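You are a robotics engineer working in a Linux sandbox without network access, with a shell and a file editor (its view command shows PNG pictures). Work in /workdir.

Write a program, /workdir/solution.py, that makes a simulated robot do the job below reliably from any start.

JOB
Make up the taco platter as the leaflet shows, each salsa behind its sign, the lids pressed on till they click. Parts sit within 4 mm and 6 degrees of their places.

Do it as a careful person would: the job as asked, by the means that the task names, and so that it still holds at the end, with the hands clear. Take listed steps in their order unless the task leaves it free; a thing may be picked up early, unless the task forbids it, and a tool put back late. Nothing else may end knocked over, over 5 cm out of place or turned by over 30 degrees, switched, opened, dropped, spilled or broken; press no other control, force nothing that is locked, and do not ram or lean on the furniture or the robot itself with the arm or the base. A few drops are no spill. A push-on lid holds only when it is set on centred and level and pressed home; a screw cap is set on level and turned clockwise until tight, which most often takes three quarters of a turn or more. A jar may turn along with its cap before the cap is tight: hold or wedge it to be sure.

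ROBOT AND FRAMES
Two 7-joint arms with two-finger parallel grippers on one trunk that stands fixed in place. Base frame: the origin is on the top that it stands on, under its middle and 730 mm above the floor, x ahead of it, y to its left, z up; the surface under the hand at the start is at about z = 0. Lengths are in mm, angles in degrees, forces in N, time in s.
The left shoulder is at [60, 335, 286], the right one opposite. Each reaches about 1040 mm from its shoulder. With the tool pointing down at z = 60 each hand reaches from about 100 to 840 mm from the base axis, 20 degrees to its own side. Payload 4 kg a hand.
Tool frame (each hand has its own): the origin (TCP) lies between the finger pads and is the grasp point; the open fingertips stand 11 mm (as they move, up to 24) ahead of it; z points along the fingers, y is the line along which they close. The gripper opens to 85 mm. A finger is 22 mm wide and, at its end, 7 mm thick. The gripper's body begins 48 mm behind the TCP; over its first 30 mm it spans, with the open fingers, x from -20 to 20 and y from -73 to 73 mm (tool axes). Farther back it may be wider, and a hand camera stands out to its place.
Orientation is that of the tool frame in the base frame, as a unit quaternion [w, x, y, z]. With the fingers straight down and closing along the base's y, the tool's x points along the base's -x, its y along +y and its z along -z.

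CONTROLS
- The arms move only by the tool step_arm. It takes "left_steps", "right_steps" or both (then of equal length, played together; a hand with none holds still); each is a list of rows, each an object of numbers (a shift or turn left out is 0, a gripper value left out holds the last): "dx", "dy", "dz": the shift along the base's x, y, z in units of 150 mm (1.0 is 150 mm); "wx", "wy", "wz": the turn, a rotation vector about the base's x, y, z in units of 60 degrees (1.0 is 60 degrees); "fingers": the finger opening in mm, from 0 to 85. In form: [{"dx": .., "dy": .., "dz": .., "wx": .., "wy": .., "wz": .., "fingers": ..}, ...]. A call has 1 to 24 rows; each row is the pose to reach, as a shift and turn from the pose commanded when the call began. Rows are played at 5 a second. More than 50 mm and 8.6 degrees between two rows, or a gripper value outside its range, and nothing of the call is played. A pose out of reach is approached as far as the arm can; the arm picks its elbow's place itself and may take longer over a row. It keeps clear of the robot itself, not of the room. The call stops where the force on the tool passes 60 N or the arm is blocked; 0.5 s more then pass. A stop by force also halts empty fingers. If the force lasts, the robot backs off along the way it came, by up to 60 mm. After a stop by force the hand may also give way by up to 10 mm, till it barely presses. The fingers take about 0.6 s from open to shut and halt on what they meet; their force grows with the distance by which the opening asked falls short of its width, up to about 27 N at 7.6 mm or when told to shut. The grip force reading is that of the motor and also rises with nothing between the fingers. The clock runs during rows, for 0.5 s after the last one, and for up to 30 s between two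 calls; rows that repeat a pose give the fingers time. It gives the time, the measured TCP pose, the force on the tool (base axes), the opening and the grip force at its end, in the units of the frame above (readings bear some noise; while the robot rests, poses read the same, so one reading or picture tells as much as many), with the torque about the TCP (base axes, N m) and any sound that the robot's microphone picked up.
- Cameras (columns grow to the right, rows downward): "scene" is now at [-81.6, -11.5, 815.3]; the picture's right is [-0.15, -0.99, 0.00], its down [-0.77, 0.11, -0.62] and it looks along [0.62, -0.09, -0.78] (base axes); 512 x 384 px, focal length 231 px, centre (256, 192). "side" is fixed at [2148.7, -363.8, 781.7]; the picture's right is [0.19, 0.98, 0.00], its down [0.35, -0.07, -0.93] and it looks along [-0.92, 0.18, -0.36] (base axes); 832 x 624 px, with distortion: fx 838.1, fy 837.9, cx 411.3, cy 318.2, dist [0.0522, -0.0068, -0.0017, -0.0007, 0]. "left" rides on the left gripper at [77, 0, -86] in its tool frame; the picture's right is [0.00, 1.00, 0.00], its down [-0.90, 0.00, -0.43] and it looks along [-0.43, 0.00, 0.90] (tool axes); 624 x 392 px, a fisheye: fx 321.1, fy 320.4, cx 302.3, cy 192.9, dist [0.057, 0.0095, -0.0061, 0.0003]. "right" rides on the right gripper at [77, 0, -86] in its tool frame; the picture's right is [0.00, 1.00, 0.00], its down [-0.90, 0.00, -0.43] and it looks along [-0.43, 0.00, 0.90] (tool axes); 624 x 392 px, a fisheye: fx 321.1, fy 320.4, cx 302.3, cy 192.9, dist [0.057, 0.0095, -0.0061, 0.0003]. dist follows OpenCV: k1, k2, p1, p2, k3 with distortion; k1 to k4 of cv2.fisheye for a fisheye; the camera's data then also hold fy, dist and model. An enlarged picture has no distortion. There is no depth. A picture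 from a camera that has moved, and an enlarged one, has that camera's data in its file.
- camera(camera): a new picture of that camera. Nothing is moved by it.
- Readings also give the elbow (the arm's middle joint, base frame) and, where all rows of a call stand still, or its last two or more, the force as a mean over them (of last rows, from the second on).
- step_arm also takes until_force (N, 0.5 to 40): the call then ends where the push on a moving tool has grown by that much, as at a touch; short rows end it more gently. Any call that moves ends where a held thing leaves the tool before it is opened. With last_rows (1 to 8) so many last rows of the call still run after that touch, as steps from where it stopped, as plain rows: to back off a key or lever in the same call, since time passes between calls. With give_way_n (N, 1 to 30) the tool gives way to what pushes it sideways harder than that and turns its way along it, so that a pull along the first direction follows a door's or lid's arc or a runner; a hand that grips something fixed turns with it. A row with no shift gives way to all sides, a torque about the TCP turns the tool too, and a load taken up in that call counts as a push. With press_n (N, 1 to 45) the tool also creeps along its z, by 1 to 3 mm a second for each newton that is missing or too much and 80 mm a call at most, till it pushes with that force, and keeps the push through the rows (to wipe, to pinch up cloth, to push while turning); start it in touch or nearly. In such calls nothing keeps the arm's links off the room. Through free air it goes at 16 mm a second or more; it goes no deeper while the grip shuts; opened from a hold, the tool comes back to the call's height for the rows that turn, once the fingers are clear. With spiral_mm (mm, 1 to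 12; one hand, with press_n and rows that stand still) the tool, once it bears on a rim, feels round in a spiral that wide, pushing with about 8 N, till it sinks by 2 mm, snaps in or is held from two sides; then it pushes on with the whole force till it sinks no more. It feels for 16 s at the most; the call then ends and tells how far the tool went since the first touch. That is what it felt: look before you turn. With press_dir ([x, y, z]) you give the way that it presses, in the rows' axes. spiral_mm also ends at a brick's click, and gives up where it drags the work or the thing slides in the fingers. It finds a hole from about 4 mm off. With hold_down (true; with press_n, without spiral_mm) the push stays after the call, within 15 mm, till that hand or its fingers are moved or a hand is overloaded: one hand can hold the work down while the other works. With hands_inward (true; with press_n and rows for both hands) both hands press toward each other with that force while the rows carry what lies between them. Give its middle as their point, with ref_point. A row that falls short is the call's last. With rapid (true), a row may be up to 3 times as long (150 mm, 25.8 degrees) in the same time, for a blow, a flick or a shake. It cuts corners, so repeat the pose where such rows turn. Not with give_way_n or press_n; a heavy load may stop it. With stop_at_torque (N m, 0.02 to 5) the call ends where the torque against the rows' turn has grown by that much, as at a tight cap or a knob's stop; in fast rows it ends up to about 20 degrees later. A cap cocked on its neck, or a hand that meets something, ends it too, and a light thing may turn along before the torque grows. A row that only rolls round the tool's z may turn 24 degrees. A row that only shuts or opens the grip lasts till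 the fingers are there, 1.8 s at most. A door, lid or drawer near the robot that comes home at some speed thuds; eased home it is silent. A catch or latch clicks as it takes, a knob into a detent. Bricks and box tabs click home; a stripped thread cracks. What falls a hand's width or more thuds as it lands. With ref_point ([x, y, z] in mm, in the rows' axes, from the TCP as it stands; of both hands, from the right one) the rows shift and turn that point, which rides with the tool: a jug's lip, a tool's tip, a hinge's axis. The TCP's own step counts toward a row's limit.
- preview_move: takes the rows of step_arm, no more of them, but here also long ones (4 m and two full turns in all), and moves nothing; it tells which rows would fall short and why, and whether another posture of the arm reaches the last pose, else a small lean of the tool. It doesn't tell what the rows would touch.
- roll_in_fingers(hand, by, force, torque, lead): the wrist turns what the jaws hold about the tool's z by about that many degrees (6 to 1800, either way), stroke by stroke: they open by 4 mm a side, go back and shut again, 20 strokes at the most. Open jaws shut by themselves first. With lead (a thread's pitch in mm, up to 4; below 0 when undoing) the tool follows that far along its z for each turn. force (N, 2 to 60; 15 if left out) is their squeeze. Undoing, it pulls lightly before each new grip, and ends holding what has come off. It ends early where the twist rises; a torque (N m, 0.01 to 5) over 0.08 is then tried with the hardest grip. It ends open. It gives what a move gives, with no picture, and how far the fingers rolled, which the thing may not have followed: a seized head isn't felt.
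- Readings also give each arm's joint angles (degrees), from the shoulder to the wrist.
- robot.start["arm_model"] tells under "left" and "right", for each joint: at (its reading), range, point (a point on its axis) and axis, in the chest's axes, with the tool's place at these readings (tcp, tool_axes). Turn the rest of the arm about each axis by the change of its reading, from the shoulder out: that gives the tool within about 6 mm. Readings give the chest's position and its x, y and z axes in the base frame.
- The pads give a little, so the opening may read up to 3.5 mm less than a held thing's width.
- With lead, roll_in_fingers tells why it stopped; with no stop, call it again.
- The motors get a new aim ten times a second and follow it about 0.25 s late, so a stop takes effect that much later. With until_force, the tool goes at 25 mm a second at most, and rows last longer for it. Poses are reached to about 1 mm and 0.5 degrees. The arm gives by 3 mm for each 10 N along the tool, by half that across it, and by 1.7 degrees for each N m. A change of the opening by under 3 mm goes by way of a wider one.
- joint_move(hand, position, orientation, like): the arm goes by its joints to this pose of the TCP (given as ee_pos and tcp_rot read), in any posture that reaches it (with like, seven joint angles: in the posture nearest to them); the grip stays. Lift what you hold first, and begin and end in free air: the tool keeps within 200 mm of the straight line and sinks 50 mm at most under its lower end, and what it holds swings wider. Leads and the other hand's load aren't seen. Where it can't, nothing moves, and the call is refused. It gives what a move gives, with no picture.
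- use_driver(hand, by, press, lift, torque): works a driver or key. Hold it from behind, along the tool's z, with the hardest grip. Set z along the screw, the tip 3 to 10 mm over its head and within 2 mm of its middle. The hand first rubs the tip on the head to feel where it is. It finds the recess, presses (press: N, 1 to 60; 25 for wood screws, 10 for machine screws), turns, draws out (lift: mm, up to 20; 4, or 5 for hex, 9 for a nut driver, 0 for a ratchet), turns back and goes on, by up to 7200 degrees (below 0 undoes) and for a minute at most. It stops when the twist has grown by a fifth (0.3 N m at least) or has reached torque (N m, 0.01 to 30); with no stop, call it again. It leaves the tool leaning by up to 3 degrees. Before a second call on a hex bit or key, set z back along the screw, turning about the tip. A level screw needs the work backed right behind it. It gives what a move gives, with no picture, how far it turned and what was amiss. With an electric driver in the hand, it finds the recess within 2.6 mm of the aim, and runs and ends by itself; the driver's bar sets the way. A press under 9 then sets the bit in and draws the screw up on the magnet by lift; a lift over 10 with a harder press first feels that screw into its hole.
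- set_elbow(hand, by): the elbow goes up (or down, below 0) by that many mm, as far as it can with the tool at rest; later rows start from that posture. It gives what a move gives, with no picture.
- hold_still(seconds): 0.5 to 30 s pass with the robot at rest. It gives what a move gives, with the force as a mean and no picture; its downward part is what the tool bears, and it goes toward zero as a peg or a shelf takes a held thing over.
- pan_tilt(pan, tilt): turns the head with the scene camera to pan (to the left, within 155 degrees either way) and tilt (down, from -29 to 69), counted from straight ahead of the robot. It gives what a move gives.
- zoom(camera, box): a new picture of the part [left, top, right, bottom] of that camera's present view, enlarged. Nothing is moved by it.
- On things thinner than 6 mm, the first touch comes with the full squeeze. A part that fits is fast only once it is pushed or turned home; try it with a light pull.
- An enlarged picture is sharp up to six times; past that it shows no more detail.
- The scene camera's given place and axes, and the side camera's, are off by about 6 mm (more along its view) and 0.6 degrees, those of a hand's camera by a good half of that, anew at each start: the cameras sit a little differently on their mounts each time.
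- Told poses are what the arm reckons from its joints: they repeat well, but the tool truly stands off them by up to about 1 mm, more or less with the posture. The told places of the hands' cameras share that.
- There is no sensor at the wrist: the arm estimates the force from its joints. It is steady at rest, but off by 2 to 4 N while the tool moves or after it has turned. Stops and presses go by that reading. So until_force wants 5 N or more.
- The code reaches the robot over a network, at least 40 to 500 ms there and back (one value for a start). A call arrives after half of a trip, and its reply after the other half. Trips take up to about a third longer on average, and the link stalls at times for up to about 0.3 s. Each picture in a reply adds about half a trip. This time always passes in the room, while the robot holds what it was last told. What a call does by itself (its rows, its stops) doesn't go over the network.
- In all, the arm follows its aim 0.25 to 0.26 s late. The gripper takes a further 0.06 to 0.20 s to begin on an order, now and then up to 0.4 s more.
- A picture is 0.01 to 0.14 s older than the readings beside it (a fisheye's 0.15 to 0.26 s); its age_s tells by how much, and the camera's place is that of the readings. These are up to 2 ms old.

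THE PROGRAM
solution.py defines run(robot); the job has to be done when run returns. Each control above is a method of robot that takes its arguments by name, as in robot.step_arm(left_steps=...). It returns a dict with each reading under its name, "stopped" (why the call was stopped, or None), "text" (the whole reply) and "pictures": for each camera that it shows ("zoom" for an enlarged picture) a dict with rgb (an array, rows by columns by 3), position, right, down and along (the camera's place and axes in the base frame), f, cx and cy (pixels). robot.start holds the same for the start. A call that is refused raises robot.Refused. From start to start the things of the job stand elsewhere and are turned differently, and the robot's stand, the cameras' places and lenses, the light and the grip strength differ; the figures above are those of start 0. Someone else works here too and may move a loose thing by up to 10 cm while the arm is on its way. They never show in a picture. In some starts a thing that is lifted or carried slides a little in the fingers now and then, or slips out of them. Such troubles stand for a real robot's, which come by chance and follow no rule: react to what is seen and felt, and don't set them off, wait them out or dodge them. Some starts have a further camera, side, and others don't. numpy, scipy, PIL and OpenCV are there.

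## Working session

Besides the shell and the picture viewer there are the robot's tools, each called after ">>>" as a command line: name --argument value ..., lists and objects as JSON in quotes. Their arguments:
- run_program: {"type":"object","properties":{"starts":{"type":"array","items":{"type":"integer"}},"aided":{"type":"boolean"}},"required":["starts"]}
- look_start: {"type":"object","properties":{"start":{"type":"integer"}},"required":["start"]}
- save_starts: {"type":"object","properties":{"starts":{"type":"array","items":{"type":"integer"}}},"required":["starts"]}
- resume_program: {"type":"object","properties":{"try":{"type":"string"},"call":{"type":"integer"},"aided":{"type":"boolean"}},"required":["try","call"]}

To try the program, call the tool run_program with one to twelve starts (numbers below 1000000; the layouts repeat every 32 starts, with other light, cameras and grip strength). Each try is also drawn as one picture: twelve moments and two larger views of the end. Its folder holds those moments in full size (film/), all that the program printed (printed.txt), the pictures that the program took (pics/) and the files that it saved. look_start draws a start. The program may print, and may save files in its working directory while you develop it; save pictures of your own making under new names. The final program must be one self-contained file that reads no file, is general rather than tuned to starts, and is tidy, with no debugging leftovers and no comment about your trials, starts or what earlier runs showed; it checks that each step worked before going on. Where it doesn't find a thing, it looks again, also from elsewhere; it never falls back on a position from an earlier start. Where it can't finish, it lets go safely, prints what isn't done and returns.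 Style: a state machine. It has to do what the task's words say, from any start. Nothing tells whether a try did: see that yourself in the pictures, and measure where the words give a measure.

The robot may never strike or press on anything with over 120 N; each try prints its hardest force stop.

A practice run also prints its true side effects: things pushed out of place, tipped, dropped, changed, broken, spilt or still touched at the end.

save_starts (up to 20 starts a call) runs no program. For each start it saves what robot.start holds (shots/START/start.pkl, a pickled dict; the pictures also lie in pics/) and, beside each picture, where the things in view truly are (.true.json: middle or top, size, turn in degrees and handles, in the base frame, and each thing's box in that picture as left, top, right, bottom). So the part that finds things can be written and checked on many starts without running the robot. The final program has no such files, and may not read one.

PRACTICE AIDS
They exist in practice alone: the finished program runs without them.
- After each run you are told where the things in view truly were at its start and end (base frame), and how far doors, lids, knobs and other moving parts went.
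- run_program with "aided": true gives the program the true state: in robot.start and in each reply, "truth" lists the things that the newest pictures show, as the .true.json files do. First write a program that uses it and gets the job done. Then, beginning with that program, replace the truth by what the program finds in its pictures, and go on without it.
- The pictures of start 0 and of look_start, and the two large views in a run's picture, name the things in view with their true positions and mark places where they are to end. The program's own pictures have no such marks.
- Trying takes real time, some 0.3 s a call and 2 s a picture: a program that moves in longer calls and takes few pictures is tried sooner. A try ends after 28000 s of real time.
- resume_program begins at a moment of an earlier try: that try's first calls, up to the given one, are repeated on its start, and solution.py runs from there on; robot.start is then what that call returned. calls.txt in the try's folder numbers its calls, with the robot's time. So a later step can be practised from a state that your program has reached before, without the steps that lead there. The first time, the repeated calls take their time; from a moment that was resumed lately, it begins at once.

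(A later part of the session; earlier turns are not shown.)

```bash
cd /workdir; cat src/c_parts.py src/d_arm.py
```

```text
# ---------------------------------------------------------------- the parts of the kit

MAT_TOP, BOARD_TOP = 12.0, 28.0
SALSAS = ("red", "green", "orange", "white")
STATIONS = (-111.0, -37.0, 37.0, 111.0)
RACK_AT, RAIL_AT = (-48.0, -42.0), (52.0, 0.0)
RACK_PINS, RAIL_PINS, PIN_HEIGHT = 113.0, 150.0, 16.0
VALLEYS = (-66.5, 0.0, 66.5)
RINGS = ((-80.0, 128.0), (-18.0, 128.0))
SLOT_X, SLOT_HEIGHT = 99.0, 11.0
LID_SEAT = 33.0

BRIGHT, DARK = np.full(3, 1 / 3), np.full(3, -1 / 3)
TINTS = {"red": (1, -0.6, -0.4), "green": (0, 1, -1), "orange": (0.8, 0, -0.8), "white": BRIGHT}


def box_corners(x, y, z):
    return np.array([[a, b, c] for a in x for b in y for c in z], float)


def drum_corners(profile, centre=(0, 0, 0)):
    return np.vstack([spokes(16) * radius * 1.01 + height * Z + centre for radius, height in profile])


def disc_points(radius, height):
    return np.vstack([spokes(12) * radius, spokes(6) * radius / 2]) + height * Z


def board_outline():
    """The origin is the middle of the board's top; x runs toward the sign slots."""
    shape = Outline()
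    steel, wood = (-0.5, 0, 1), (1, 0, -1)
    for x, y in RINGS:
        shape.circle((x, y, 7), 25.0, 36, tint=steel)
        shape.circle((x, y, 7), 20.2, 36, inward=(1, 0), tint=steel)
    for (x, y), half in ((RACK_AT, RACK_PINS), (RAIL_AT, RAIL_PINS)):
        for side in (-1, 1):
            shape.circle((x, y + side * half, PIN_HEIGHT), 2.46, 20, tint=Z)
    for side in (-1, 1):
        shape.line((side * 109.6, -165, -2.2), (side * 109.6, 165, -2.2), 30, 0.2 * Z - side * X, inward=-side * X, tint=wood)
        shape.line((-105, side * 169.6, -2.2), (105, side * 169.6, -2.2), 24, 0.2 * Z - side * Y, inward=-side * Y, tint=wood)
        for y in STATIONS:
            x = SLOT_X + side * 2.27
            shape.line((x, y - 25, SLOT_HEIGHT), (x, y + 25, SLOT_HEIGHT), 12, inward=side * X, tint=X)
            x = SLOT_X + side * 6.13
            shape.line((x, y - 25, SLOT_HEIGHT), (x, y + 25, SLOT_HEIGHT), 8, side * X, inward=-side * X, tint=X)
            end = y + side * 26.3
            shape.line((SLOT_X - 1.8, end, SLOT_HEIGHT), (SLOT_X + 1.8, end, SLOT_HEIGHT), 4, inward=side * Y, tint=X)
    for y in STATIONS:
        shape.solid(box_corners((SLOT_X - 6, SLOT_X + 6), (y - 30, y + 30), (0, SLOT_HEIGHT - 0.5)))
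    return shape


def leaflet_outline():
    """The origin is the middle of the card's lower edge; x is the way that it faces, z runs up it."""
    shape = Outline()
    for side in (-1, 1):
        shape.line((0, side * 210, 5), (0, side * 210, 290), 24, X, inward=-side * Y, tint=BRIGHT)
    shape.line((0, -205, 0), (0, 205, 0), 36, X, inward=Z, tint=BRIGHT)
    (y0, y1), (z0, z1) = PLAN_VIEW
    for y, side in ((y0, 1), (y1, -1)):
        shape.line((0, y, z0), (0, y, z1), 12, X, inward=side * Y, tint=DARK)
    for z, side in ((z0, 1), (z1, -1)):
        shape.line((0, y0, z), (0, y1, z), 16, X, inward=side * Z, tint=DARK)
    return shape


# The leaflet's drawing "from above": its extent in y and z, and the middles of its four cups.
PLAN_VIEW = ((47.0, 153.5), (11.5, 80.0))
DRAWN_CUPS = [(0.0, 100.2 + 0.313 * y, 29.5) for y in STATIONS]
LEAFLET_LEAN = 30.0


class Kind:
    """What all things of one kind share. The origin is the middle of the underside.

    They are gripped along their y, `width` across, with the pads about one of `grip_at` and the
    fingertips down to `floor`; `squeeze` is how much less than that width the fingers are asked for.
    A turn by `period` about their own axis leaves them looking the same. `sway` is how far they
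    stray in a seat: three shifts and three turns along their own axes.
    """
    name, colour, round, soft, period = "", None, False, True, 180.0
    width, grip_at, floor, squeeze = 0.0, (), 0.0, 10.0
    most_lean, least_support, sway = 30.0, 0.45, (3, 3, 0.5, 0.3, 0.3, 3)

    def __init__(self):
        self.outline = Outline()
        self.hulls = self.build(self.outline)
        self.planes = [hull_planes(hull) for hull in self.hulls]
        self.corners = np.vstack(self.hulls)
        self.middle = (self.corners.min(0) + self.corners.max(0)) / 2
        self.radius = float(np.linalg.norm(self.corners - self.middle, axis=1).max())
        self.height = float(self.corners[:, 2].max())
        self.title = f"{self.colour} {self.name}" if self.colour else self.name

    def build(self, shape):
        """Fills in the outline and returns the corners of the convex pieces."""
        raise NotImplementedError

    def gripped(self, opening):
        """The outline between fingers at an opening."""
        return self.outline.squashed(min(1.0, opening / self.width) if self.soft else 1.0)

    def tilts(self):
        """The ways in which it may rest, apart from turns about the vertical."""
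        return [np.eye(3)]

    def spins(self):
        return np.arange(0, 360, 15 if self.round else self.period)

    def turned_like(self, pose, other):
        """Of the poses that look the same, the one nearest to another."""
        relative = inverse(pose) @ other
        angle = azimuth((turn_between(relative[:3, 2], Z) @ relative[:3, :3])[:, 0])
        return pose @ spin(angle if self.round else self.period * np.round(angle / self.period))

    def attitudes(self, tilt, step=None):
        """Its poses all round the vertical when it rests at the origin with a tilt."""
        upright = tilt[2, 2] > 0.999
        step = step or (15.0 if self.round else min(6.0, np.degrees(6.0 / self.radius)))
        found = []
        for yaw in [0.0] if upright and self.round else np.arange(0, 180 if upright else 360, step):
            rotation = turn(Z, yaw) @ tilt
            middle = rotation @ self.middle
            found.append(frame((-middle[0], -middle[1], -(self.corners @ rotation[2]).min()), rotation))
        return found


class Rack(Kind):
    name, width, grip_at, floor = "rack", 34.0, ((0, -33.2, 18), (0, 33.2, 18)), 8.0
    soft, most_lean, least_support = False, 18.0, 0.35

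    def build(self, shape):
        hulls = [box_corners((-40, 40), (-123, 123), (0, 3))]
        for side in (-1, 1):
            shape.line((side * 39.8, -123, 2.8), (side * 39.8, 123, 2.8), 40, Z, side * X)
            shape.line((-40, side * 123, 2.8), (40, side * 123, 2.8), 14, Z, side * Y)
            shape.circle((0, side * RACK_PINS, 2.8), 5.0, 20, inward=(1, 0), tint=BRIGHT)
            for tops, feet in (((21.7, 44.6), (14.5, 52.0)), ((88.4, 102.1), (80.8, 102.6))):
                section = [(side * y, z) for ys, z in ((tops, 30.6), (feet, 2.8)) for y in ys]
                hulls.append(np.array([(x, y, z) for x in (-39.2, 39.2) for y, z in section]))
                shape.solid(hulls[-1])
                for top, foot, way in zip(tops, feet, (-side, side)):
                    flank = unit((0, way * 28, abs(top - foot)))
                    shape.line((-39, side * top, 30.6), (39, side * top, 30.6), 10, Z, flank)
                    shape.line((-39, side * foot, 2.8), (39, side * foot, 2.8), 10, flank)
                    for end in (-1, 1):
                        shape.line((end * 39.2, side * top, 30.6), (end * 39.2, side * foot, 2.8), 3, end * X, flank)
                for end in (-1, 1):
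                    shape.line((end * 39.2, side * tops[0], 30.6), (end * 39.2, side * tops[1], 30.6), 4, Z, end * X)
                shape.patch([(x, side * np.mean(tops), 31) for x in (-25, 0, 25)], Z, "pale")
        return hulls


class Rail(Kind):
    name, width, grip_at, floor = "rail", 26.0, ((0, 0, 10),), 3.0
    soft, most_lean = False, 22.0

    def build(self, shape):
        slate = (-1.3, 0, 0.6)
        for side in (-1, 1):
            shape.line((side * 29.9, -162, 14.2), (side * 29.9, 162, 14.2), 44, Z, inward=-side * X, tint=slate)
            shape.line((-30, side * 162, 14.2), (30, side * 162, 14.2), 12, Z, inward=-side * Y, tint=slate)
            shape.line((side * 29.9, -162, 0), (side * 29.9, 162, 0), 44, side * X, inward=Z, tint=slate)
            shape.circle((0, side * RAIL_PINS, 14.2), 4.65, 16, inward=(1, 0), tint=BRIGHT)
            shape.patch([(x, side * y, 14) for x in (-20, 20) for y in (0, 74, 140)], Z, "black")
        for y in STATIONS:
            shape.circle((0, y, 14.2), 24.6, 32)
        return [box_corners((-30, 30), (-162, 162), (0, 14))]


class Taco(Kind):
    name, width, grip_at, floor, squeeze = "taco", 44.0, ((0, 0, 47),), 33.0, 6.0
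    most_lean, least_support, sway = 20.0, 0.4, (3, 2, 0.7, 3, 1, 3)

    def build(self, shape):
        angles = np.radians(np.linspace(10, 170, 36))
        x, z = 59.6 * np.cos(angles), 4.1 + 47.1 * np.sin(angles) ** 1.21
        half, rim = 11.4 + 0.21 * z, unit(np.column_stack([x / 60, 0 * x, z / 45 + 0.3]))
        hull = [box_corners((-61.5, 61.5), (-11.4, 11.4), (0,))]
        for side in (-1, 1):
            wall = unit((0, side, -0.21))
            outer, inner = (np.column_stack([x, side * (half - inset), z]) for inset in (0, 2.1))
            shape.add(outer, np.gradient(outer, axis=0), rim, wall, inward=-side * Y - 0.5 * rim, tint=(0.5, 0.5, 0))
            shape.add(inner, np.gradient(inner, axis=0), rim, inward=side * Y, tint=(0.5, 0.5, 0))
            shape.line((side * 61.8, -9, 2.3), (side * 61.8, 9, 2.3), 6, unit((side, 0, 0.6)), inward=-side * X, tint=(0.5, 0.5, 0))
            shape.line((-58, side * 11.6, 1), (58, side * 11.6, 1), 20, unit((0, side, -0.5)), inward=Z, tint=(1, 0, -1))
            shape.patch(outer[6:-6:3] - side * Y, Z, "shell")
            shape.patch([(a, side * (11.4 + 0.21 * c), c) for a in (-30, -15, 0, 15, 30) for c in (15, 24, 33)], wall, "shell")
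            hull.append(outer[::5])
        shape.solid([(0.85 * a, side * (8 + 0.18 * c), 0.85 * c) for a, c in zip(x[::5], z[::5]) for side in (-1, 1)])
        shape.patch([(a, b, 38) for a in (-30, -15, 0, 15, 30) for b in (-5, 5)], Z, "filling")
        return [np.vstack(hull + [[(0, -22, 51), (0, 22, 51)]])]

    def tilts(self):
        return [np.eye(3), turn(X, 78)]


class Lime(Kind):
    name, round, width, grip_at, floor = "lime", True, 46.0, ((0, 0, 21),), 10.0
    sway = (2, 2, 0.7, 5, 5, 3)

    def build(self, shape):
        shape.circle((0, 0, 24.2), 21.5, 40, tint=(0.5, 0, 0.5))
        shape.circle((0, 0, 24.2), 18.8, 40, inward=(1, 0), tint=Z)
        shape.circle((0, 0, 24.0), 22.95, 40, Z, tint=(0, 1, -1))
        shape.patch(disc_points(14, 24), Z, "lime")
        return [drum_corners([(6, 0), (17, 7), (22, 16), (23, 24)])]

    def tilts(self):
        return [np.eye(3), turn(X, 38)]


class Cup(Kind):
    name, round, width, grip_at, floor = "cup", True, 54.0, ((0, 0, 39),), 23.0
    most_lean, least_support = 48.0, 0.4

    def __init__(self, colour):
        self.colour = colour
        super().__init__()

    def build(self, shape):
        tint = TINTS[self.colour]
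        out = spokes(64)
        shape.circle((0, 0, 32.5), 25.7, 64, Z, (-1, 0.4), (-1, -0.5), tint=tint, rule=BOTH)
        shape.add(25.7 * out + 32.5 * Z, np.cross(Z, out), out - 0.4 * Z, 1.4 * Z - out, rule=BOTH)
        shape.circle((0, 0, 32.5), 25.7, 64, 0 * Z, (1, -1.4), (-1, -0.5), tint=tint)
        shape.circle((0, 0, 42.1), 26.5, 32, Z, (1, 0), faint=90)
        shape.circle((0, 0, 0), 21.8, 28, 0 * Z, (1, -0.1), (-1, 1), tint=tint, faint=50)
        shape.lathe([(21.8 + z / 8, z) for z in range(0, 33, 4)], tint=tint, faint=50)
        shape.patch(disc_points(19, 32.5), Z, self.colour)
        for out in spokes(12):
            shape.patch([23 * out + 10 * Z, 24 * out + 22 * Z], out - 0.8 * Z, self.colour)
        return [drum_corners([(22, 0), (27, 42)])]

    def tilts(self):
        return [np.eye(3), turn(X, 83)]


class Lid(Kind):
    name, round, width, grip_at, floor = "lid", True, 58.0, ((0, 0, 10),), 1.5
    most_lean, least_support = 36.0, 0.55

    def build(self, shape):
        shape.circle((0, 0, 11.8), 24.9, 48, inward=(1, 0), tint=BRIGHT)
        shape.circle((0, 0, 11.4), 29.0, 48, tint=BRIGHT)
        shape.patch(spokes(20) * 26.7 + 11.8 * Z, Z, "white")
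        return [drum_corners([(29, 0), (29, 12)])]


class Sign(Kind):
    name, width, grip_at, floor = "sign", 50.0, ((0, 0, 35),), 21.0
    most_lean, sway = 42.0, (0.4, 1.5, 0.3, 0.3, 8, 0.8)

    def __init__(self, colour):
        self.colour = colour
        super().__init__()

    def build(self, shape):
        """The outline leaves out the foot, which a holder or a slot hides."""
        tint = TINTS[self.colour]
        for side in (-1, 1):
            x, face = side * 1.5, side * X
            shape.line((x, -25, 44), (x, 25, 44), 20, Z, face, inward=-face - 0.5 * Z, tint=tint)
            for end in (-1, 1):
                shape.line((x, end * 25, 16), (x, end * 25, 44), 10, face, end * Y, inward=-end * Y, tint=tint)
            shape.line((-1.5, side * 25, 44), (1.5, side * 25, 44), 4, inward=-side * Y, tint=tint)
        shape.patch([(0, y, z) for y in range(-20, 21, 8) for z in (39, 43.5)], 0 * Z, self.colour)
        return [box_corners((-1.5, 1.5), (-25, 25), (0, 44))]

    def gripped(self, opening):
        """The silhouette with the foot; the pads cover a sliver of the upper sides."""
        shape, tint = Outline(), 0.0 if self.colour == "white" else TINTS[self.colour]
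        for side in (-1, 1):
            x, face = side * 1.5, side * X
            shape.line((x, -23, 44), (x, 23, 44), 16, Z, face - 0.03 * Z, inward=-face - 0.5 * Z, tint=tint, rule=ONE)
            shape.line((x, -24, 0), (x, 24, 0), 16, face + 0.05 * Z, inward=Z - 0.5 * face, tint=tint)
            shape.line((-1.5, side * 24.6, 44), (1.5, side * 24.6, 44), 3, inward=-side * Y, tint=TINTS[self.colour])
            for end in (-1, 1):
                for half, low, high in ((25, 0, 18), (24.6, 26, 44)):
                    shape.line((x, end * half, low), (x, end * half, high), 8, face, inward=-end * Y, tint=TINTS[self.colour])
        return shape


class Fallen(Kind):
    """A thing on its side, as it is gripped from above to be moved. `own` is its proper frame in this one."""
    period, most_lean = 360.0, 20.0

    def __init__(self, proper, own, rest, width, grip_at, floor):
        self.proper, self.own, self.rest, self.width, self.grip_at, self.floor = proper, own, rest, width, grip_at, floor
        for name in ("name", "colour", "soft", "squeeze", "least_support"):
            setattr(self, name, getattr(proper, name))
        super().__init__()

    def build(self, shape):
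        hulls = self.proper.build(shape)
        shape.move(self.own)
        return [carry(self.own, hull) for hull in hulls]

    def tilts(self):
        return [self.rest]


BOARD, LEAFLET = board_outline(), leaflet_outline()
RACK, RAIL, TACO, LIME, LID = Rack(), Rail(), Taco(), Lime(), Lid()
CUPS = {colour: Cup(colour) for colour in SALSAS}
SIGNS = {colour: Sign(colour) for colour in SALSAS}
FALLEN = {TACO: Fallen(TACO, frame((0, 25.5, 22), turn(X, 90)), turn(X, -12), 51.0, ((0, 0, 36),), 19.0)}
FALLEN.update({cup: Fallen(cup, frame((-21, 0, 27), turn(Y, 90)), turn(Y, -7), 52.0, ((0, 0, 31),), 15.0) for cup in CUPS.values()})


# ---------------------------------------------------------------- arms and hand cameras

UPPER_ARM, FOREARM, WRIST_TO_TCP = 420.8, 314.4, 309.5
DOWN = np.diag([1.0, -1.0, -1.0])
ROW_UNITS = np.array([150.0] * 3 + [60.0] * 3)


class Setback(Exception):
    """A step did not go as planned; the robot is safe and may try again."""


def tip_depth(opening):
    """How far the fingertips stand ahead of the TCP at an opening."""
    return 11.0 + np.sqrt(57.5 ** 2 - (opening / 2 - 5.5) ** 2) - 44.0


def aimed(yaw, lean=0.0):
    """The tool pointing down with its camera toward `yaw`, its fingers leaning that way by `lean`."""
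    return turn(Z, yaw) @ turn(Y, -lean) @ DOWN


def lean_and_yaw(rotation):
    """Splits a tool's rotation into a lean (a rotation vector in the yawed frame) and a yaw."""
    lean = turn_between(-Z, rotation[:, 2])
    yaw = azimuth(lean.T @ rotation[:, 0])
    return rotation_vector(lean) @ turn(Z, yaw), yaw


def gripper_hulls(opening, margin):
    """The corners of the gripper's convex pieces in the tool frame; sections list (y, z, half of x)."""
    tip, y = tip_depth(opening), opening / 2
    pad = [(y, tip, 11), (y + 7.5, tip, 11), (y + 14, tip - 20, 11), (y + 15, tip - 38, 14), (y, tip - 38, 11)]
    inner = [(y + 2, tip - 38, 19), (y + 16, tip - 36, 19), (20, -68, 19), (6, -68, 19)]
    outer = [(y + 12, tip - 38, 14), (y + 30, tip - 47, 14), (71, -66, 14), (40, -70, 14)]
    palm = [(0, -50, 20), (30, -58, 20), (45, -75, 30), (0, -66, 36), (0, -75, 36)]
    hulls = [np.array([(end * half, side * a, b) for a, b, half in section for end in (-1, 1)])
             for side in (-1, 1) for section in (pad, inner, outer, palm)]
    return [hull + margin * np.sign(hull - hull.mean(0)) for hull in hulls]


def gripper_balls(opening):
    """Balls (x, y, z, radius) in the tool frame that stand for the fingers, hand, camera and wrist."""
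    tip = tip_depth(opening)
    section = [(1, 1, 1), (6.5, 1, 1), (4, 9, 4), (5, 16, 4), (9, 24, 5), (9, 33, 6), (22, 50, 8)]
    balls = [(x * (11 - radius + 4 * (back > 30)), side * (opening / 2 + y), tip - back, radius)
             for y, back, radius in section for x in (-1, 0, 1) for side in (-1, 1)]
    balls += [(0, y, z, 20) for y in (-53, -20, 20, 53) for z in (-68, -90)]
    balls += [(0, 0, z, 46) for z in (-112, -150, -190, -230, -270, -310)]
    balls += [(x, y, -104, 20) for x in (50, 82) for y in (-28, 0, 28)]
    return np.array(balls, float)


class Rig:
    """The robot with its latest readings, and the sounds heard since they were last cleared."""

    def __init__(self, robot):
        self.robot = robot
        self.readings, self.sounds = dict(robot.start), ""
        self.hands = {side: Hand(self, side) for side in ("left", "right")}

    def call(self, control, **arguments):
        try:
            reply = getattr(self.robot, control)(**arguments)
        except self.robot.Refused as refusal:
            raise Setback(f"{control} was refused: {refusal}") from refusal
        self.readings.update(reply)
        self.sounds += str(reply.get("heard") or "")
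        return reply


class Hand:
    """One arm with its gripper and its camera. `offset` makes its readings agree with the other arm's."""

    def __init__(self, rig, side):
        self.rig, self.side = rig, side
        self.outward = 1.0 if side == "left" else -1.0
        start = rig.robot.start
        self.shoulder = np.array(start["chest position"]) + start["arm_model"][side]["point"][1]
        self.offset = np.zeros(3)
        self.lens = Shot(start["pictures"][side])
        self.camera_in_tool = inverse(self.tool) @ self.lens.told
        self.mount = np.eye(4)
        self.gains = np.ones(3)
        self.aim = self.tool

    def reading(self, name):
        return self.rig.readings[f"{self.side}_{name}"]

    @property
    def tool(self):
        w, x, y, z = self.reading("tcp_rot")
        return frame(self.reading("ee_pos") + self.offset, Rotation.from_quat([x, y, z, w]).as_matrix())

    @property
    def opening(self):
        return float(self.reading("width"))

    @property
    def force(self):
        return np.array(self.reading("wrist_force"), float)

    # -- posture

    def joints_at(self, tool):
        """The elbow and the wrist for a tool pose, with the elbow as high as it goes."""
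        wrist = tool[:3, 3] - WRIST_TO_TCP * tool[:3, 2]
        line = wrist - self.shoulder
        span = np.clip(np.linalg.norm(line), 120.0, UPPER_ARM + FOREARM - 0.1)
        along = (UPPER_ARM ** 2 - FOREARM ** 2 + span ** 2) / (2 * span)
        up = unit(Z - unit(line) * unit(line)[2])
        return self.shoulder + unit(line) * along + up * np.sqrt(max(UPPER_ARM ** 2 - along ** 2, 0)), wrist

    def bearing(self, tool):
        return azimuth(tool[:3, 3] - WRIST_TO_TCP * tool[:3, 2] - self.shoulder)

    def twist(self, tool):
        """The tool's yaw from the way that the arm points; the last joint ends near 180 either way."""
        return wrapped(lean_and_yaw(tool[:3, :3])[1] - self.bearing(tool))

    def strain(self, tool):
        """Zero for an easy posture, above 1 for one that the arm cannot be trusted to take."""
        elbow, wrist = self.joints_at(tool)
        span = np.linalg.norm(wrist - self.shoulder)
        bend = angle_between(wrist - elbow, tool[:3, 2])
        across = -self.outward * (0.4 * tool[1, 3] + 0.6 * wrist[1])
        return max(0.0, (span - 672) / 42, (335 - span) / 62, (bend - 98) / 14, (abs(self.twist(tool)) - 125) / 43,
                   (across - 140) / 70)

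    def arm_balls(self, tool):
        elbow, wrist = self.joints_at(tool)
        links = [np.linspace(self.shoulder, elbow, 5)[2:], np.linspace(elbow, wrist, 7)[1:]]
        return np.column_stack([np.vstack(links), np.full(9, 58.0)])

    def slope(self, tool):
        """How far the upper arm leans forward; near zero, the shoulder's two upright joints wind against each other."""
        upper = self.joints_at(tool)[0] - self.shoulder
        return float(np.degrees(np.arctan2(upper @ heading(self.bearing(tool)), upper[2])))

    @property
    def wound(self):
        joints = self.reading("joint angles")
        return abs(joints[2]) > 62 or abs(joints[4]) > 100

    def lift_elbow(self):
        if np.linalg.norm(self.joints_at(self.tool)[0] - self.reading("elbow")) > 65:
            self.rig.call("set_elbow", hand=self.side, by=150)
            self.aim = self.tool

    def raised(self, bearing, reach):
        """The tool as it is turned now, high over the bench with the wrist at a bearing and a reach from the shoulder."""
        rotation = turn(Z, bearing - self.bearing(self.tool)) @ self.tool[:3, :3]
        position = self.shoulder + reach * heading(bearing) + WRIST_TO_TCP * rotation[:, 2]
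        return frame((*position[:2], 370.0), rotation)

    def unwind(self, goal):
        """Goes by the joints to a pose, into the plain posture there."""
        like = [-self.outward * self.bearing(goal), self.slope(goal), 0, 95, 0, 70, -self.outward * self.twist(goal)]
        x, y, z, w = Rotation.from_matrix(goal[:3, :3]).as_quat()
        self.rig.call("joint_move", hand=self.side, position=[float(v) for v in goal[:3, 3]],
                      orientation=[float(v) for v in (w, x, y, z)], like=[float(v) for v in like])
        self.aim = self.tool

    # -- moving

    def between(self, start, goal, pace=40.0, swing=7.5, twist=None):
        """Poses from after `start` to `goal`; the yaw goes the way round that the last joint allows."""
        (lean_a, yaw_a), (lean_b, yaw_b) = lean_and_yaw(start[:3, :3]), lean_and_yaw(goal[:3, :3])
        twist = self.twist(start) if twist is None else twist
        yaw = self.twist(goal) - twist + wrapped(self.bearing(goal) - self.bearing(start))
        if abs(wrapped(yaw_b - yaw_a)) < 6:
            yaw = wrapped(yaw_b - yaw_a)
        shift = goal[:3, 3] - start[:3, 3]
        count = int(max(np.linalg.norm(shift) / pace, (abs(yaw) + np.linalg.norm(lean_b - lean_a)) / swing)) + 1
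        return [frame(start[:3, 3] + t * shift, turn(Z, yaw_a + t * yaw) @ turn(lean_a + t * (lean_b - lean_a), 1.0) @ DOWN)
                for t in np.arange(1, count + 1) / count]

    def through(self, waypoints, pace=40.0):
        """Poses from where the tool is, through the waypoints."""
        poses = [self.tool]
        joint = -self.outward * self.reading("joint angles")[6]
        twist = joint + wrapped(self.twist(self.tool) - joint)
        for goal in waypoints:
            start = poses[-1]
            poses += [start] * (len(poses) > 1) + self.between(start, goal, pace, twist=twist)
            same_yaw = abs(wrapped(self.twist(goal) - twist)) < 6
            twist = twist + wrapped(self.twist(goal) - twist) if same_yaw else self.twist(goal)
        return poses[1:]

    def play(self, poses, fingers=None, rest=1, **options):
        """Plays poses as rows; returns the last reply, which tells of any stop.

        Rows count from the commanded pose, which `aim` follows. The arm settles up to 1 mm off
        that pose by chance, so the measured pose only draws `aim` a little toward itself.
        """
        poses = list(poses) + [poses[-1]] * rest
        while poses:
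            batch, poses = poses[:22], poses[22:]
            rows = [dict(zip(("dx", "dy", "dz", "wx", "wy", "wz"), map(float, step_between(self.aim, pose) / ROW_UNITS)))
                    for pose in batch]
            if fingers is not None:
                rows = [dict(row, fingers=float(np.clip(fingers, 0, 85))) for row in rows]
            reply = self.rig.call("step_arm", **{f"{self.side}_steps": rows}, **options)
            miss = step_between(batch[-1], self.tool)
            if reply["stopped"] or np.abs(miss).max() > 6:
                self.aim = batch[-1] if options and not reply["stopped"] else self.tool
                break
            self.aim = stepped(batch[-1], 0.3 * miss)
        return reply

    def run(self, poses, fingers=None):
        stopped = self.play(poses, fingers)["stopped"]
        if stopped:
            raise Setback(f"the {self.side} arm was stopped ({stopped})")
        self.confirm(poses[-1])

    def move(self, *waypoints, fingers=None, pace=40.0):
        self.run(self.through(waypoints, pace), fingers)

    def confirm(self, goal):
        if np.abs(step_between(goal, self.tool)).max() > 6:
            raise Setback(f"the {self.side} arm fell short")

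    def trim(self, goal, within=0.5):
        """Repeats a move until the tool has settled close to the pose."""
        for _ in range(3):
            miss = step_between(goal, self.tool)
            if np.abs(miss[:2]).max() < within and abs(miss[2]) < 1.5 * within and np.abs(miss[3:]).max() < 0.6 * within:
                break
            self.move(goal)

    def feel(self, force, *legs):
        """Goes gently by (pose, pace) legs until something is met, and ends barely pressing on it."""
        poses = [self.tool]
        for goal, pace in legs:
            poses += self.between(poses[-1], goal, pace)
        stopped = self.play(poses[1:], until_force=force)["stopped"]
        if not stopped and np.linalg.norm(step_between(poses[-1], self.tool)[:3]) > 3:
            self.play([self.tool])

    def set_fingers(self, opening):
        return self.play([self.aim], opening, rest=0)

    # -- seeing

    def viewpoint(self, target, distance, yaw, lean=0.0, above=9.0):
        """The tool pose from which the camera sees a point `above` degrees over the picture's middle."""
        rotation = aimed(yaw, lean)
        sight = self.camera_in_tool[:3, :3] @ turn(X, above) @ Z
        return frame(target - rotation @ (self.camera_in_tool[:3, 3] + distance * sight), rotation)

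    def look(self, points=None):
        """A picture: enlarged to hold the points, or the camera's whole view."""
        if points is None:
            picture = self.rig.call("camera", camera=self.side)["pictures"][self.side]
        else:
            pixels = self.lens.pixels(carry(inverse(self.tool @ self.camera_in_tool @ self.mount), points))
            low = np.clip(pixels.min(0) - 3, 0, self.lens.size - 40)
            high = np.clip(pixels.max(0) + 3, low + 40, self.lens.size)
            picture = self.rig.call("zoom", camera=self.side, box=[int(v) for v in np.r_[low, high]])["pictures"]["zoom"]
        shot = Shot(picture, self.mount, self.gains)
        shot.tool = frame(self.tool[:3, 3], shot.told[:3, :3] @ self.camera_in_tool[:3, :3].T)
        shot.told = shot.tool @ self.camera_in_tool
        shot.blinds = [hull_planes(carry(shot.tool, hull)) for hull in gripper_hulls(self.opening + 3.4, 1.2)]
        return shot
```

```bash
cd /workdir; cat src/e_world.py
```

```text
# ---------------------------------------------------------------- the bench and what is on it

# Extents about the board's middle: (x from, x to), (y from, y to).
BENCH = ((-430.0, 160.0), (-575.0, 548.0))
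MAT = ((-240.0, 130.0), (-470.0, 465.0))
COUNTER_Y, COUNTER_TOP = 564.0, 175.0
AREAS = [(x, y) for y in (-370.0, 0.0, 360.0) for x in (-250.0, 10.0)]
AREA_HALF = np.array([175.0, 215.0])
REACHES = (6, 5, 4, 3, 2, 1.5, 1, 1)


class Solid:
    """A convex obstacle. `slack` is how much nearer than usual the fingers may come to it."""

    def __init__(self, planes, corners, slack=0.0):
        self.planes, self.slack = planes, slack
        self.low, self.high = corners.min(0), corners.max(0)

    @classmethod
    def around(cls, corners, slack=0.0):
        return cls(hull_planes(corners), corners, slack)


def clearance(solids, balls, enough=40.0):
    """The smallest gap between the balls (x, y, z, radius) and the solids, up to `enough`."""
    least = enough
    for solid in solids:
        outside = np.maximum(solid.low - balls[:, :3], balls[:, :3] - solid.high).max(1) - balls[:, 3]
        near = outside < least - solid.slack
        if near.any():
            gaps = (balls[near, :3] @ solid.planes[:, :3].T + solid.planes[:, 3]).max(1) - balls[near, 3]
            least = min(least, float(np.maximum(gaps, outside[near]).min()) + solid.slack)
    return least


def carry_balls(matrix, balls):
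    return np.column_stack([carry(matrix, balls[:, :3]), balls[:, 3]])


class Thing:
    """A loose part: where it was last seen, where it was last set down, and the place that it fills."""

    def __init__(self, kind, pose):
        self.kind, self.pose = kind, pose
        self.seat = self.place = None

    @property
    def middle(self):
        return carry(self.pose, self.kind.middle)

    @property
    def tilt(self):
        return angle_between(self.pose[:3, 2], Z)

    @property
    def foot(self):
        return float(carry(self.pose, self.kind.corners)[:, 2].min())

    def fall(self):
        """Takes a thing that lies on its side as one of the fallen kind."""
        fallen = FALLEN[self.kind]
        poses = [self.pose @ spin(degrees) @ inverse(fallen.own) for degrees in self.kind.spins()]
        self.kind, self.pose, self.seat = fallen, max(poses, key=lambda pose: pose[2, 2]), None

    def restore(self):
        if isinstance(self.kind, Fallen):
            self.kind, self.pose, self.seat = self.kind.proper, self.pose @ self.kind.own, None

    def surroundings(self, margin):
        corners = carry(self.pose, self.kind.corners)
        return np.vstack([corners + margin * way for way in (X, -X, Y, -Y)])

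    def solids(self):
        moved = inverse(self.pose)
        return [Solid(planes @ moved, carry(self.pose, hull)) for planes, hull in zip(self.kind.planes, self.kind.hulls)]


class World:
    """What is known of the bench, and the ways through the air above it."""

    def __init__(self, board):
        self.board = board
        self.leaflet = None
        self.things = []
        self.doubts = []

    def forget(self, thing):
        """Strikes a thing off, and remembers that it could not be taken where it seemed to be."""
        if thing in self.things:
            self.things.remove(thing)
            self.doubts.append(thing.middle)

    def on_board(self, x, y, z=0.0):
        return self.board @ frame((x, y, z))

    def on_bench(self, x, y, height=0.0):
        return carry(self.board, (x, y, height - BOARD_TOP))

    def level_under(self, point):
        x, y, _ = carry(inverse(self.board), point)
        if abs(x) < 110 and abs(y) < 170:
            return BOARD_TOP
        return MAT_TOP if MAT[0][0] < x < MAT[0][1] and MAT[1][0] < y < MAT[1][1] else 0.0

    def fixtures(self):
        def block(x, y, z, slack=0.0):
            return Solid.around(carry(self.board, box_corners(x, y, np.array(z) - BOARD_TOP)), slack)

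        solids = [block((-900, BENCH[0][1]), BENCH[1], (-40, 0), 3.0),
                  block(*MAT, (-40, MAT_TOP), 3.0),
                  block((-110, 110), (-170, 170), (-40, BOARD_TOP), 3.0),
                  block((SLOT_X - 6.5, SLOT_X + 6.5), (-142, 142), (0, BOARD_TOP + SLOT_HEIGHT)),
                  block((-1200, 900), (-900, BENCH[1][0]), (-40, 1500), -4.0),
                  block((-1200, 260), (COUNTER_Y, 1200), (-40, COUNTER_TOP), -4.0),
                  block((-1200, 260), (COUNTER_Y + 45, 1200), (-40, COUNTER_TOP + 100), -4.0)]
        if self.leaflet is None:
            solids.append(block((-520, -300), (-330, 330), (0, 265)))
        else:
            card = carry(self.leaflet, box_corners((0,), (-212, 212), (0, 300)))
            solids.append(Solid.around(np.vstack([card, card * (1, 1, 0) - (0, 0, 5)]), -4.0))
        return solids

    def solids(self, *ignored):
        return self.fixtures() + [solid for thing in self.things if thing not in ignored for solid in thing.solids()]

    def vacant(self, thing, solids):
        """Whether a thing would lie on the bench with its core clear of the solids."""
        x, y, _ = carry(inverse(self.board), thing.middle)
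        level = self.level_under(thing.middle)
        rise, berth = (16, 1) if level == BOARD_TOP else (12, 9)
        low = max(thing.foot, level) + rise
        core = np.array([(*thing.middle[:2], z, 0.0) for z in (low, max(low, thing.middle[2]))])
        return BENCH[0][0] < x < BENCH[0][1] and BENCH[1][0] < y < BENCH[1][1] and clearance(solids, core) > berth

    def masked(self, shot, *ignored):
        """The shot with the known things, apart from the ignored ones, as blinds."""
        shot = copy.copy(shot)
        shot.blinds = shot.blinds + [solid.planes for thing in self.things if thing not in ignored for solid in thing.solids()]
        return shot

    def travel(self, hand, goal, fingers=None, load=None, ignored=()):
        """Takes the tool to a pose, with the elbow up and the joints unwound for a long way."""
        hand.lift_elbow()
        if hand.wound and np.linalg.norm(goal[:2, 3] - hand.tool[:2, 3]) > 130:
            bearing = -hand.outward * np.clip(-hand.outward * hand.bearing(hand.tool), 10, 40)
            self.glide(hand, hand.raised(bearing, 345), fingers, load, ignored)
            hand.lift_elbow()
            for inward, reach in ((15, 420), (25, 460), (5, 440), (35, 400)):
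                with contextlib.suppress(Setback):
                    if hand.wound:
                        hand.unwind(hand.raised(-hand.outward * inward, reach))
        self.glide(hand, goal, fingers, load, ignored)
        hand.lift_elbow()

    def glide(self, hand, goal, fingers, load, ignored):
        """Takes the tool to a pose by the lowest clear way. `load` is points held, in the tool frame."""
        start, solids = hand.tool, self.solids(*ignored)
        body = np.vstack([gripper_balls(opening) for opening in {hand.opening, hand.opening if fingers is None else fingers}])
        if load is not None:
            body = np.vstack([body, np.column_stack([load, np.zeros(len(load))])])

        def room(poses):
            return clearance(solids, np.vstack([part for pose in poses for part in (carry_balls(pose, body), hand.arm_balls(pose))]))

        if room([goal]) < -5:
            raise Setback(f"no room for the {hand.side} hand")
        wanted = min(10.0, room([start]) - 1, room([goal]) - 1)
        limit = max(1.0, hand.strain(start), hand.strain(goal)) + 0.1
        x, y, _ = carry(inverse(self.board), (start[:3, 3] + goal[:3, 3]) / 2)
        open_air = self.on_bench(np.clip(x, -140, -40), np.clip(y, -400, 400), min(start[2, 3], goal[2, 3]))
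        detours = [[], [frame(start[:3, 3], goal[:3, :3])], [frame(goal[:3, 3], start[:3, :3])],
                   [frame(open_air, start[:3, :3]), frame(open_air, goal[:3, :3])]]
        best = (-np.inf, None)
        for lift, detour in sorted(itertools.product((0, 15, 30, 50, 75, 105, 140, 190, 260), range(4)),
                                   key=lambda option: option[0] + 35 * option[1]):
            level = min(start[2, 3], goal[2, 3]) + lift
            way = [shifted(pose, max(level - pose[2, 3], 0) * Z) for pose in [start] + detours[detour] + [goal]] + [goal]
            way = [pose for before, pose in zip([start] + way, way) if not np.allclose(before, pose, atol=1e-3)] or [goal]
            poses = hand.through(way, 20.0)
            merit = room(poses) - 40 * max(0.0, max(hand.strain(pose) for pose in poses) - limit)
            best = max(best, (merit, way), key=lambda option: option[0])
            if merit >= wanted:
                break
        if room(hand.through(best[1], 20.0)) < min(wanted, 0.0) - 2:
            raise Setback(f"no clear way for the {hand.side} hand")
        hand.move(*best[1], fingers=fingers)

    def vantage(self, hand, target, distance, yaws=None, leans=(-12, 0, 12, 24, 36), above=9.0):
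        """The handiest clear tool pose from which the camera sees a point."""
        solids, body = self.solids(), gripper_balls(85.0)
        now = lean_and_yaw(hand.tool[:3, :3])[1]
        yaws = now + np.arange(-180, 180, 20) if yaws is None else yaws

        def cost(option):
            pose, lean = option
            turning = abs(hand.twist(pose) - hand.twist(hand.tool))
            room = clearance(solids, np.vstack([carry_balls(pose, body), hand.arm_balls(pose)]))
            return (100 * max(0.0, hand.strain(pose) - 0.6) + 2 * max(0.0, 25 - room) + 0.1 * turning + 0.1 * abs(lean)
                    + 0.3 * max(0.0, 14 - hand.slope(pose)))

        return min(((hand.viewpoint(target, distance, yaw, lean, above), lean) for yaw in yaws for lean in leans), key=cost)[0]


def find_board(shots):
    """The board's rough pose: the best fit of its rectangle to the wood colour in a picture."""
    cell, best = 4.0, (0.0, None)
    x, y = np.meshgrid(np.arange(200, 1000, cell), np.arange(-600, 600, cell), indexing="ij")
    for shot in shots:
        pixels = shot.project(np.stack([x, y, np.full_like(x, BOARD_TOP)], -1))
        rgb, seen = shot.sample(pixels, 0.7), shot.holds(pixels)
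        grey = np.median(rgb[seen], axis=0)
        wood = np.float32(has_colour(rgb / grey * 128, "wood") & seen)
        for yaw in np.arange(-20, 21, 2.0):
            grid = np.stack(np.meshgrid(*[np.arange(-60, 61) * cell] * 2, indexing="ij"), -1)
            outside = (np.abs(grid @ turn(Z, yaw)[:2, :2]) - (110, 170)).max(-1)
            kernel = np.float32((outside <= 0) * 1.0 - (outside > 0) * (outside < 30))
            score = cv2.filter2D(wood, -1, kernel / (outside <= 0).sum(), borderType=cv2.BORDER_CONSTANT)
            at = np.unravel_index(np.argmax(score), score.shape)
            if score[at] > best[0]:
                best = (score[at], frame((x[at], y[at], BOARD_TOP), turn(Z, yaw)))
    return best[1] if best[0] > 0.45 else None


def balance(shot, world):
    """Colour gains that make the mat around the board a middle grey."""
    ring = [world.on_bench(-130, y, MAT_TOP) for y in range(-200, 201, 25)]
    ring += [world.on_bench(x, y, MAT_TOP) for x in range(-110, 111, 20) for y in (-195, 190)]
    ring = np.array(ring)[unblocked(shot, np.array(ring))]
    return np.median(shot.sample(shot.project(ring), 1.5), axis=0) if len(ring) > 8 else None


def judge(kind, shots, pose):
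    """How well the pictures bear out a thing at a pose; above zero it counts as seen."""
    edges, count = edge_support(kind.outline, shots, pose)
    if count < 24:
        return -1.0
    return edges - kind.least_support - 1.5 * max(0.0, 0.7 - colour_support(kind.outline, shots, pose))


def settle(kind, shots, start, world):
    """Fits a thing that rests somewhere, preferring it level on the bench. Returns its merit and its pose."""
    free = fit(kind.outline, shots, start, (8, 8, 6, 10, 10, 6), REACHES)
    tilt, nearest = angle_between(free[:3, 2], Z), min((0.0, MAT_TOP, BOARD_TOP), key=lambda z: abs(z - free[2, 3]))
    options = [(0.14 if tilt < 7 and abs(free[2, 3] - nearest) < 7 else 0.04, free)]
    if tilt < 25:
        top = carry(free, kind.height * Z)
        sight, expected = top - shots[-1].camera[:3, 3], world.level_under(top)
        for level in {expected, nearest}:
            foot = top + sight * (level + kind.height - top[2]) / sight[2] - kind.height * Z
            if abs(level - free[2, 3]) < 18:
                pose = frame(foot, turn_between(free[:3, 2], Z) @ free[:3, :3])
                options.append((0.06 * (level != expected), fit(kind.outline, shots, pose, (8, 8, 0.5, 0.3, 0.3, 6), REACHES[2:])))
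    doubt, merit, pose = max(((doubt, judge(kind, shots, pose), pose) for doubt, pose in options),
                             key=lambda option: option[1] - option[0])
    return merit - min(doubt, 0.04), pose


def detect(kind, plans, world, count, solids):
    """The likeliest things of a kind that the plans show clear of the solids, as (merit, pose)."""
    found = []
    for tilt in kind.tilts():
        searches = [plan.search(kind.outline, kind.attitudes(tilt), min(0.6 * kind.radius, 25)) for plan in plans]
        starts = ((shot, start) for _, shot, start in heapq.merge(*searches, key=lambda option: -option[0])
                  if world.vacant(Thing(kind, start), solids))
        found += [settle(kind, [shot], start, world) for shot, start in itertools.islice(starts, 2 * count + 2)]
    found = [(merit, pose) for merit, pose in found if merit > 0 and -12 < Thing(kind, pose).foot < 90]
    return sorted(found, key=lambda option: -option[0])


def measure(thing, shots, world):
    """Finds a thing anew close to where it is thought to be; the last picture has to show it. Returns the merit."""
    kind, shots = thing.kind, [world.masked(shot, thing) for shot in shots]
    options = [settle(kind, shots, thing.pose, world)]
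    if thing.seat is not None:
        pose = fit(kind.outline, shots, thing.seat, kind.sway, (8,) + REACHES, thing.seat[:3, :3])
        options.append((judge(kind, shots, pose) + 0.1, pose))
    if max(merit for merit, _ in options) < 0.2:
        plan = Plan(shots[-1], thing.middle, kind.radius + 35, thing.foot)
        options += [settle(kind, shots, pose, world) for _, pose in detect(kind, [plan], world, 1, [])[:3]]
    merit, pose = max(options, key=lambda option: option[0])
    if len(shots) > 1:
        pose = fit(kind.outline, shots[-1:], pose, (1, 1, 0.3, 0.2, 0.2, 0.3), (2, 1.5, 1, 1))
    if min(merit + 0.1 * (len(shots) > 1), judge(kind, shots[-1:], pose) + 0.05) < 0:
        raise Setback(f"the {kind.title} is not seen where it was")
    thing.pose = kind.turned_like(pose, thing.pose)
    return merit


def find_leaflet(shot, world):
    """The leaflet's pose and its order of salsas, or None where they cannot be made out."""
    def posed(x, y, yaw):
        return frame(world.on_bench(x, y, 3.0), world.board[:3, :3] @ turn(Z, yaw) @ turn(Y, -LEAFLET_LEAN))

    grey = cv2.GaussianBlur(shot.rgb.mean(2), (0, 0), 2.0)
    offsets = LEAFLET.inward * np.sign(LEAFLET.tint[:, :1]) * 7.0
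    shifts = np.array([(x, y, 0) for x in np.arange(-420, -200, 7.0) for y in np.arange(-200, 201, 7.0)])
    options = []
    for yaw in np.arange(-30, 31, 3.0):
        light, dark = (shot.project(carry(posed(0, 0, yaw), LEAFLET.point + way * offsets)
                                    + (shifts @ world.board[:3, :3].T)[:, None]).astype(np.float32) for way in (1, -1))
        step = cv2.remap(grey, light, None, cv2.INTER_LINEAR) - cv2.remap(grey, dark, None, cv2.INTER_LINEAR)
        score = (np.clip(step, -40, 40) * (shot.holds(light) & shot.holds(dark))).mean(1)
        options.append((score.max(), yaw, shifts[np.argmax(score)]))
    for _, yaw, shift in sorted(options, key=lambda option: -option[0])[:3]:
        pose = fit(LEAFLET, [shot], posed(shift[0], shift[1], yaw), (15, 15, 2, 0.3, 1, 5), (14, 10, 7, 5, 3, 2, 2))
        cups = carry(pose, DRAWN_CUPS)
        if edge_support(LEAFLET, [shot], pose)[0] < 0.4 or not unblocked(shot, cups).all():
            continue
        colours = shot.sample(shot.project(cups), 1.5)
        colours /= colours.sum(1, keepdims=True)
        inks = np.array([(0.52, 0.26, 0.22), (0.33, 0.44, 0.23), (0.48, 0.34, 0.18), (0.34, 0.34, 0.32)])
        gaps = np.linalg.norm(colours[:, None] - inks, axis=2)
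        places, salsas = linear_sum_assignment(gaps)
        if gaps[places, salsas].max() < 0.11:
            return pose, [SALSAS[k] for k in salsas]
    return None
```

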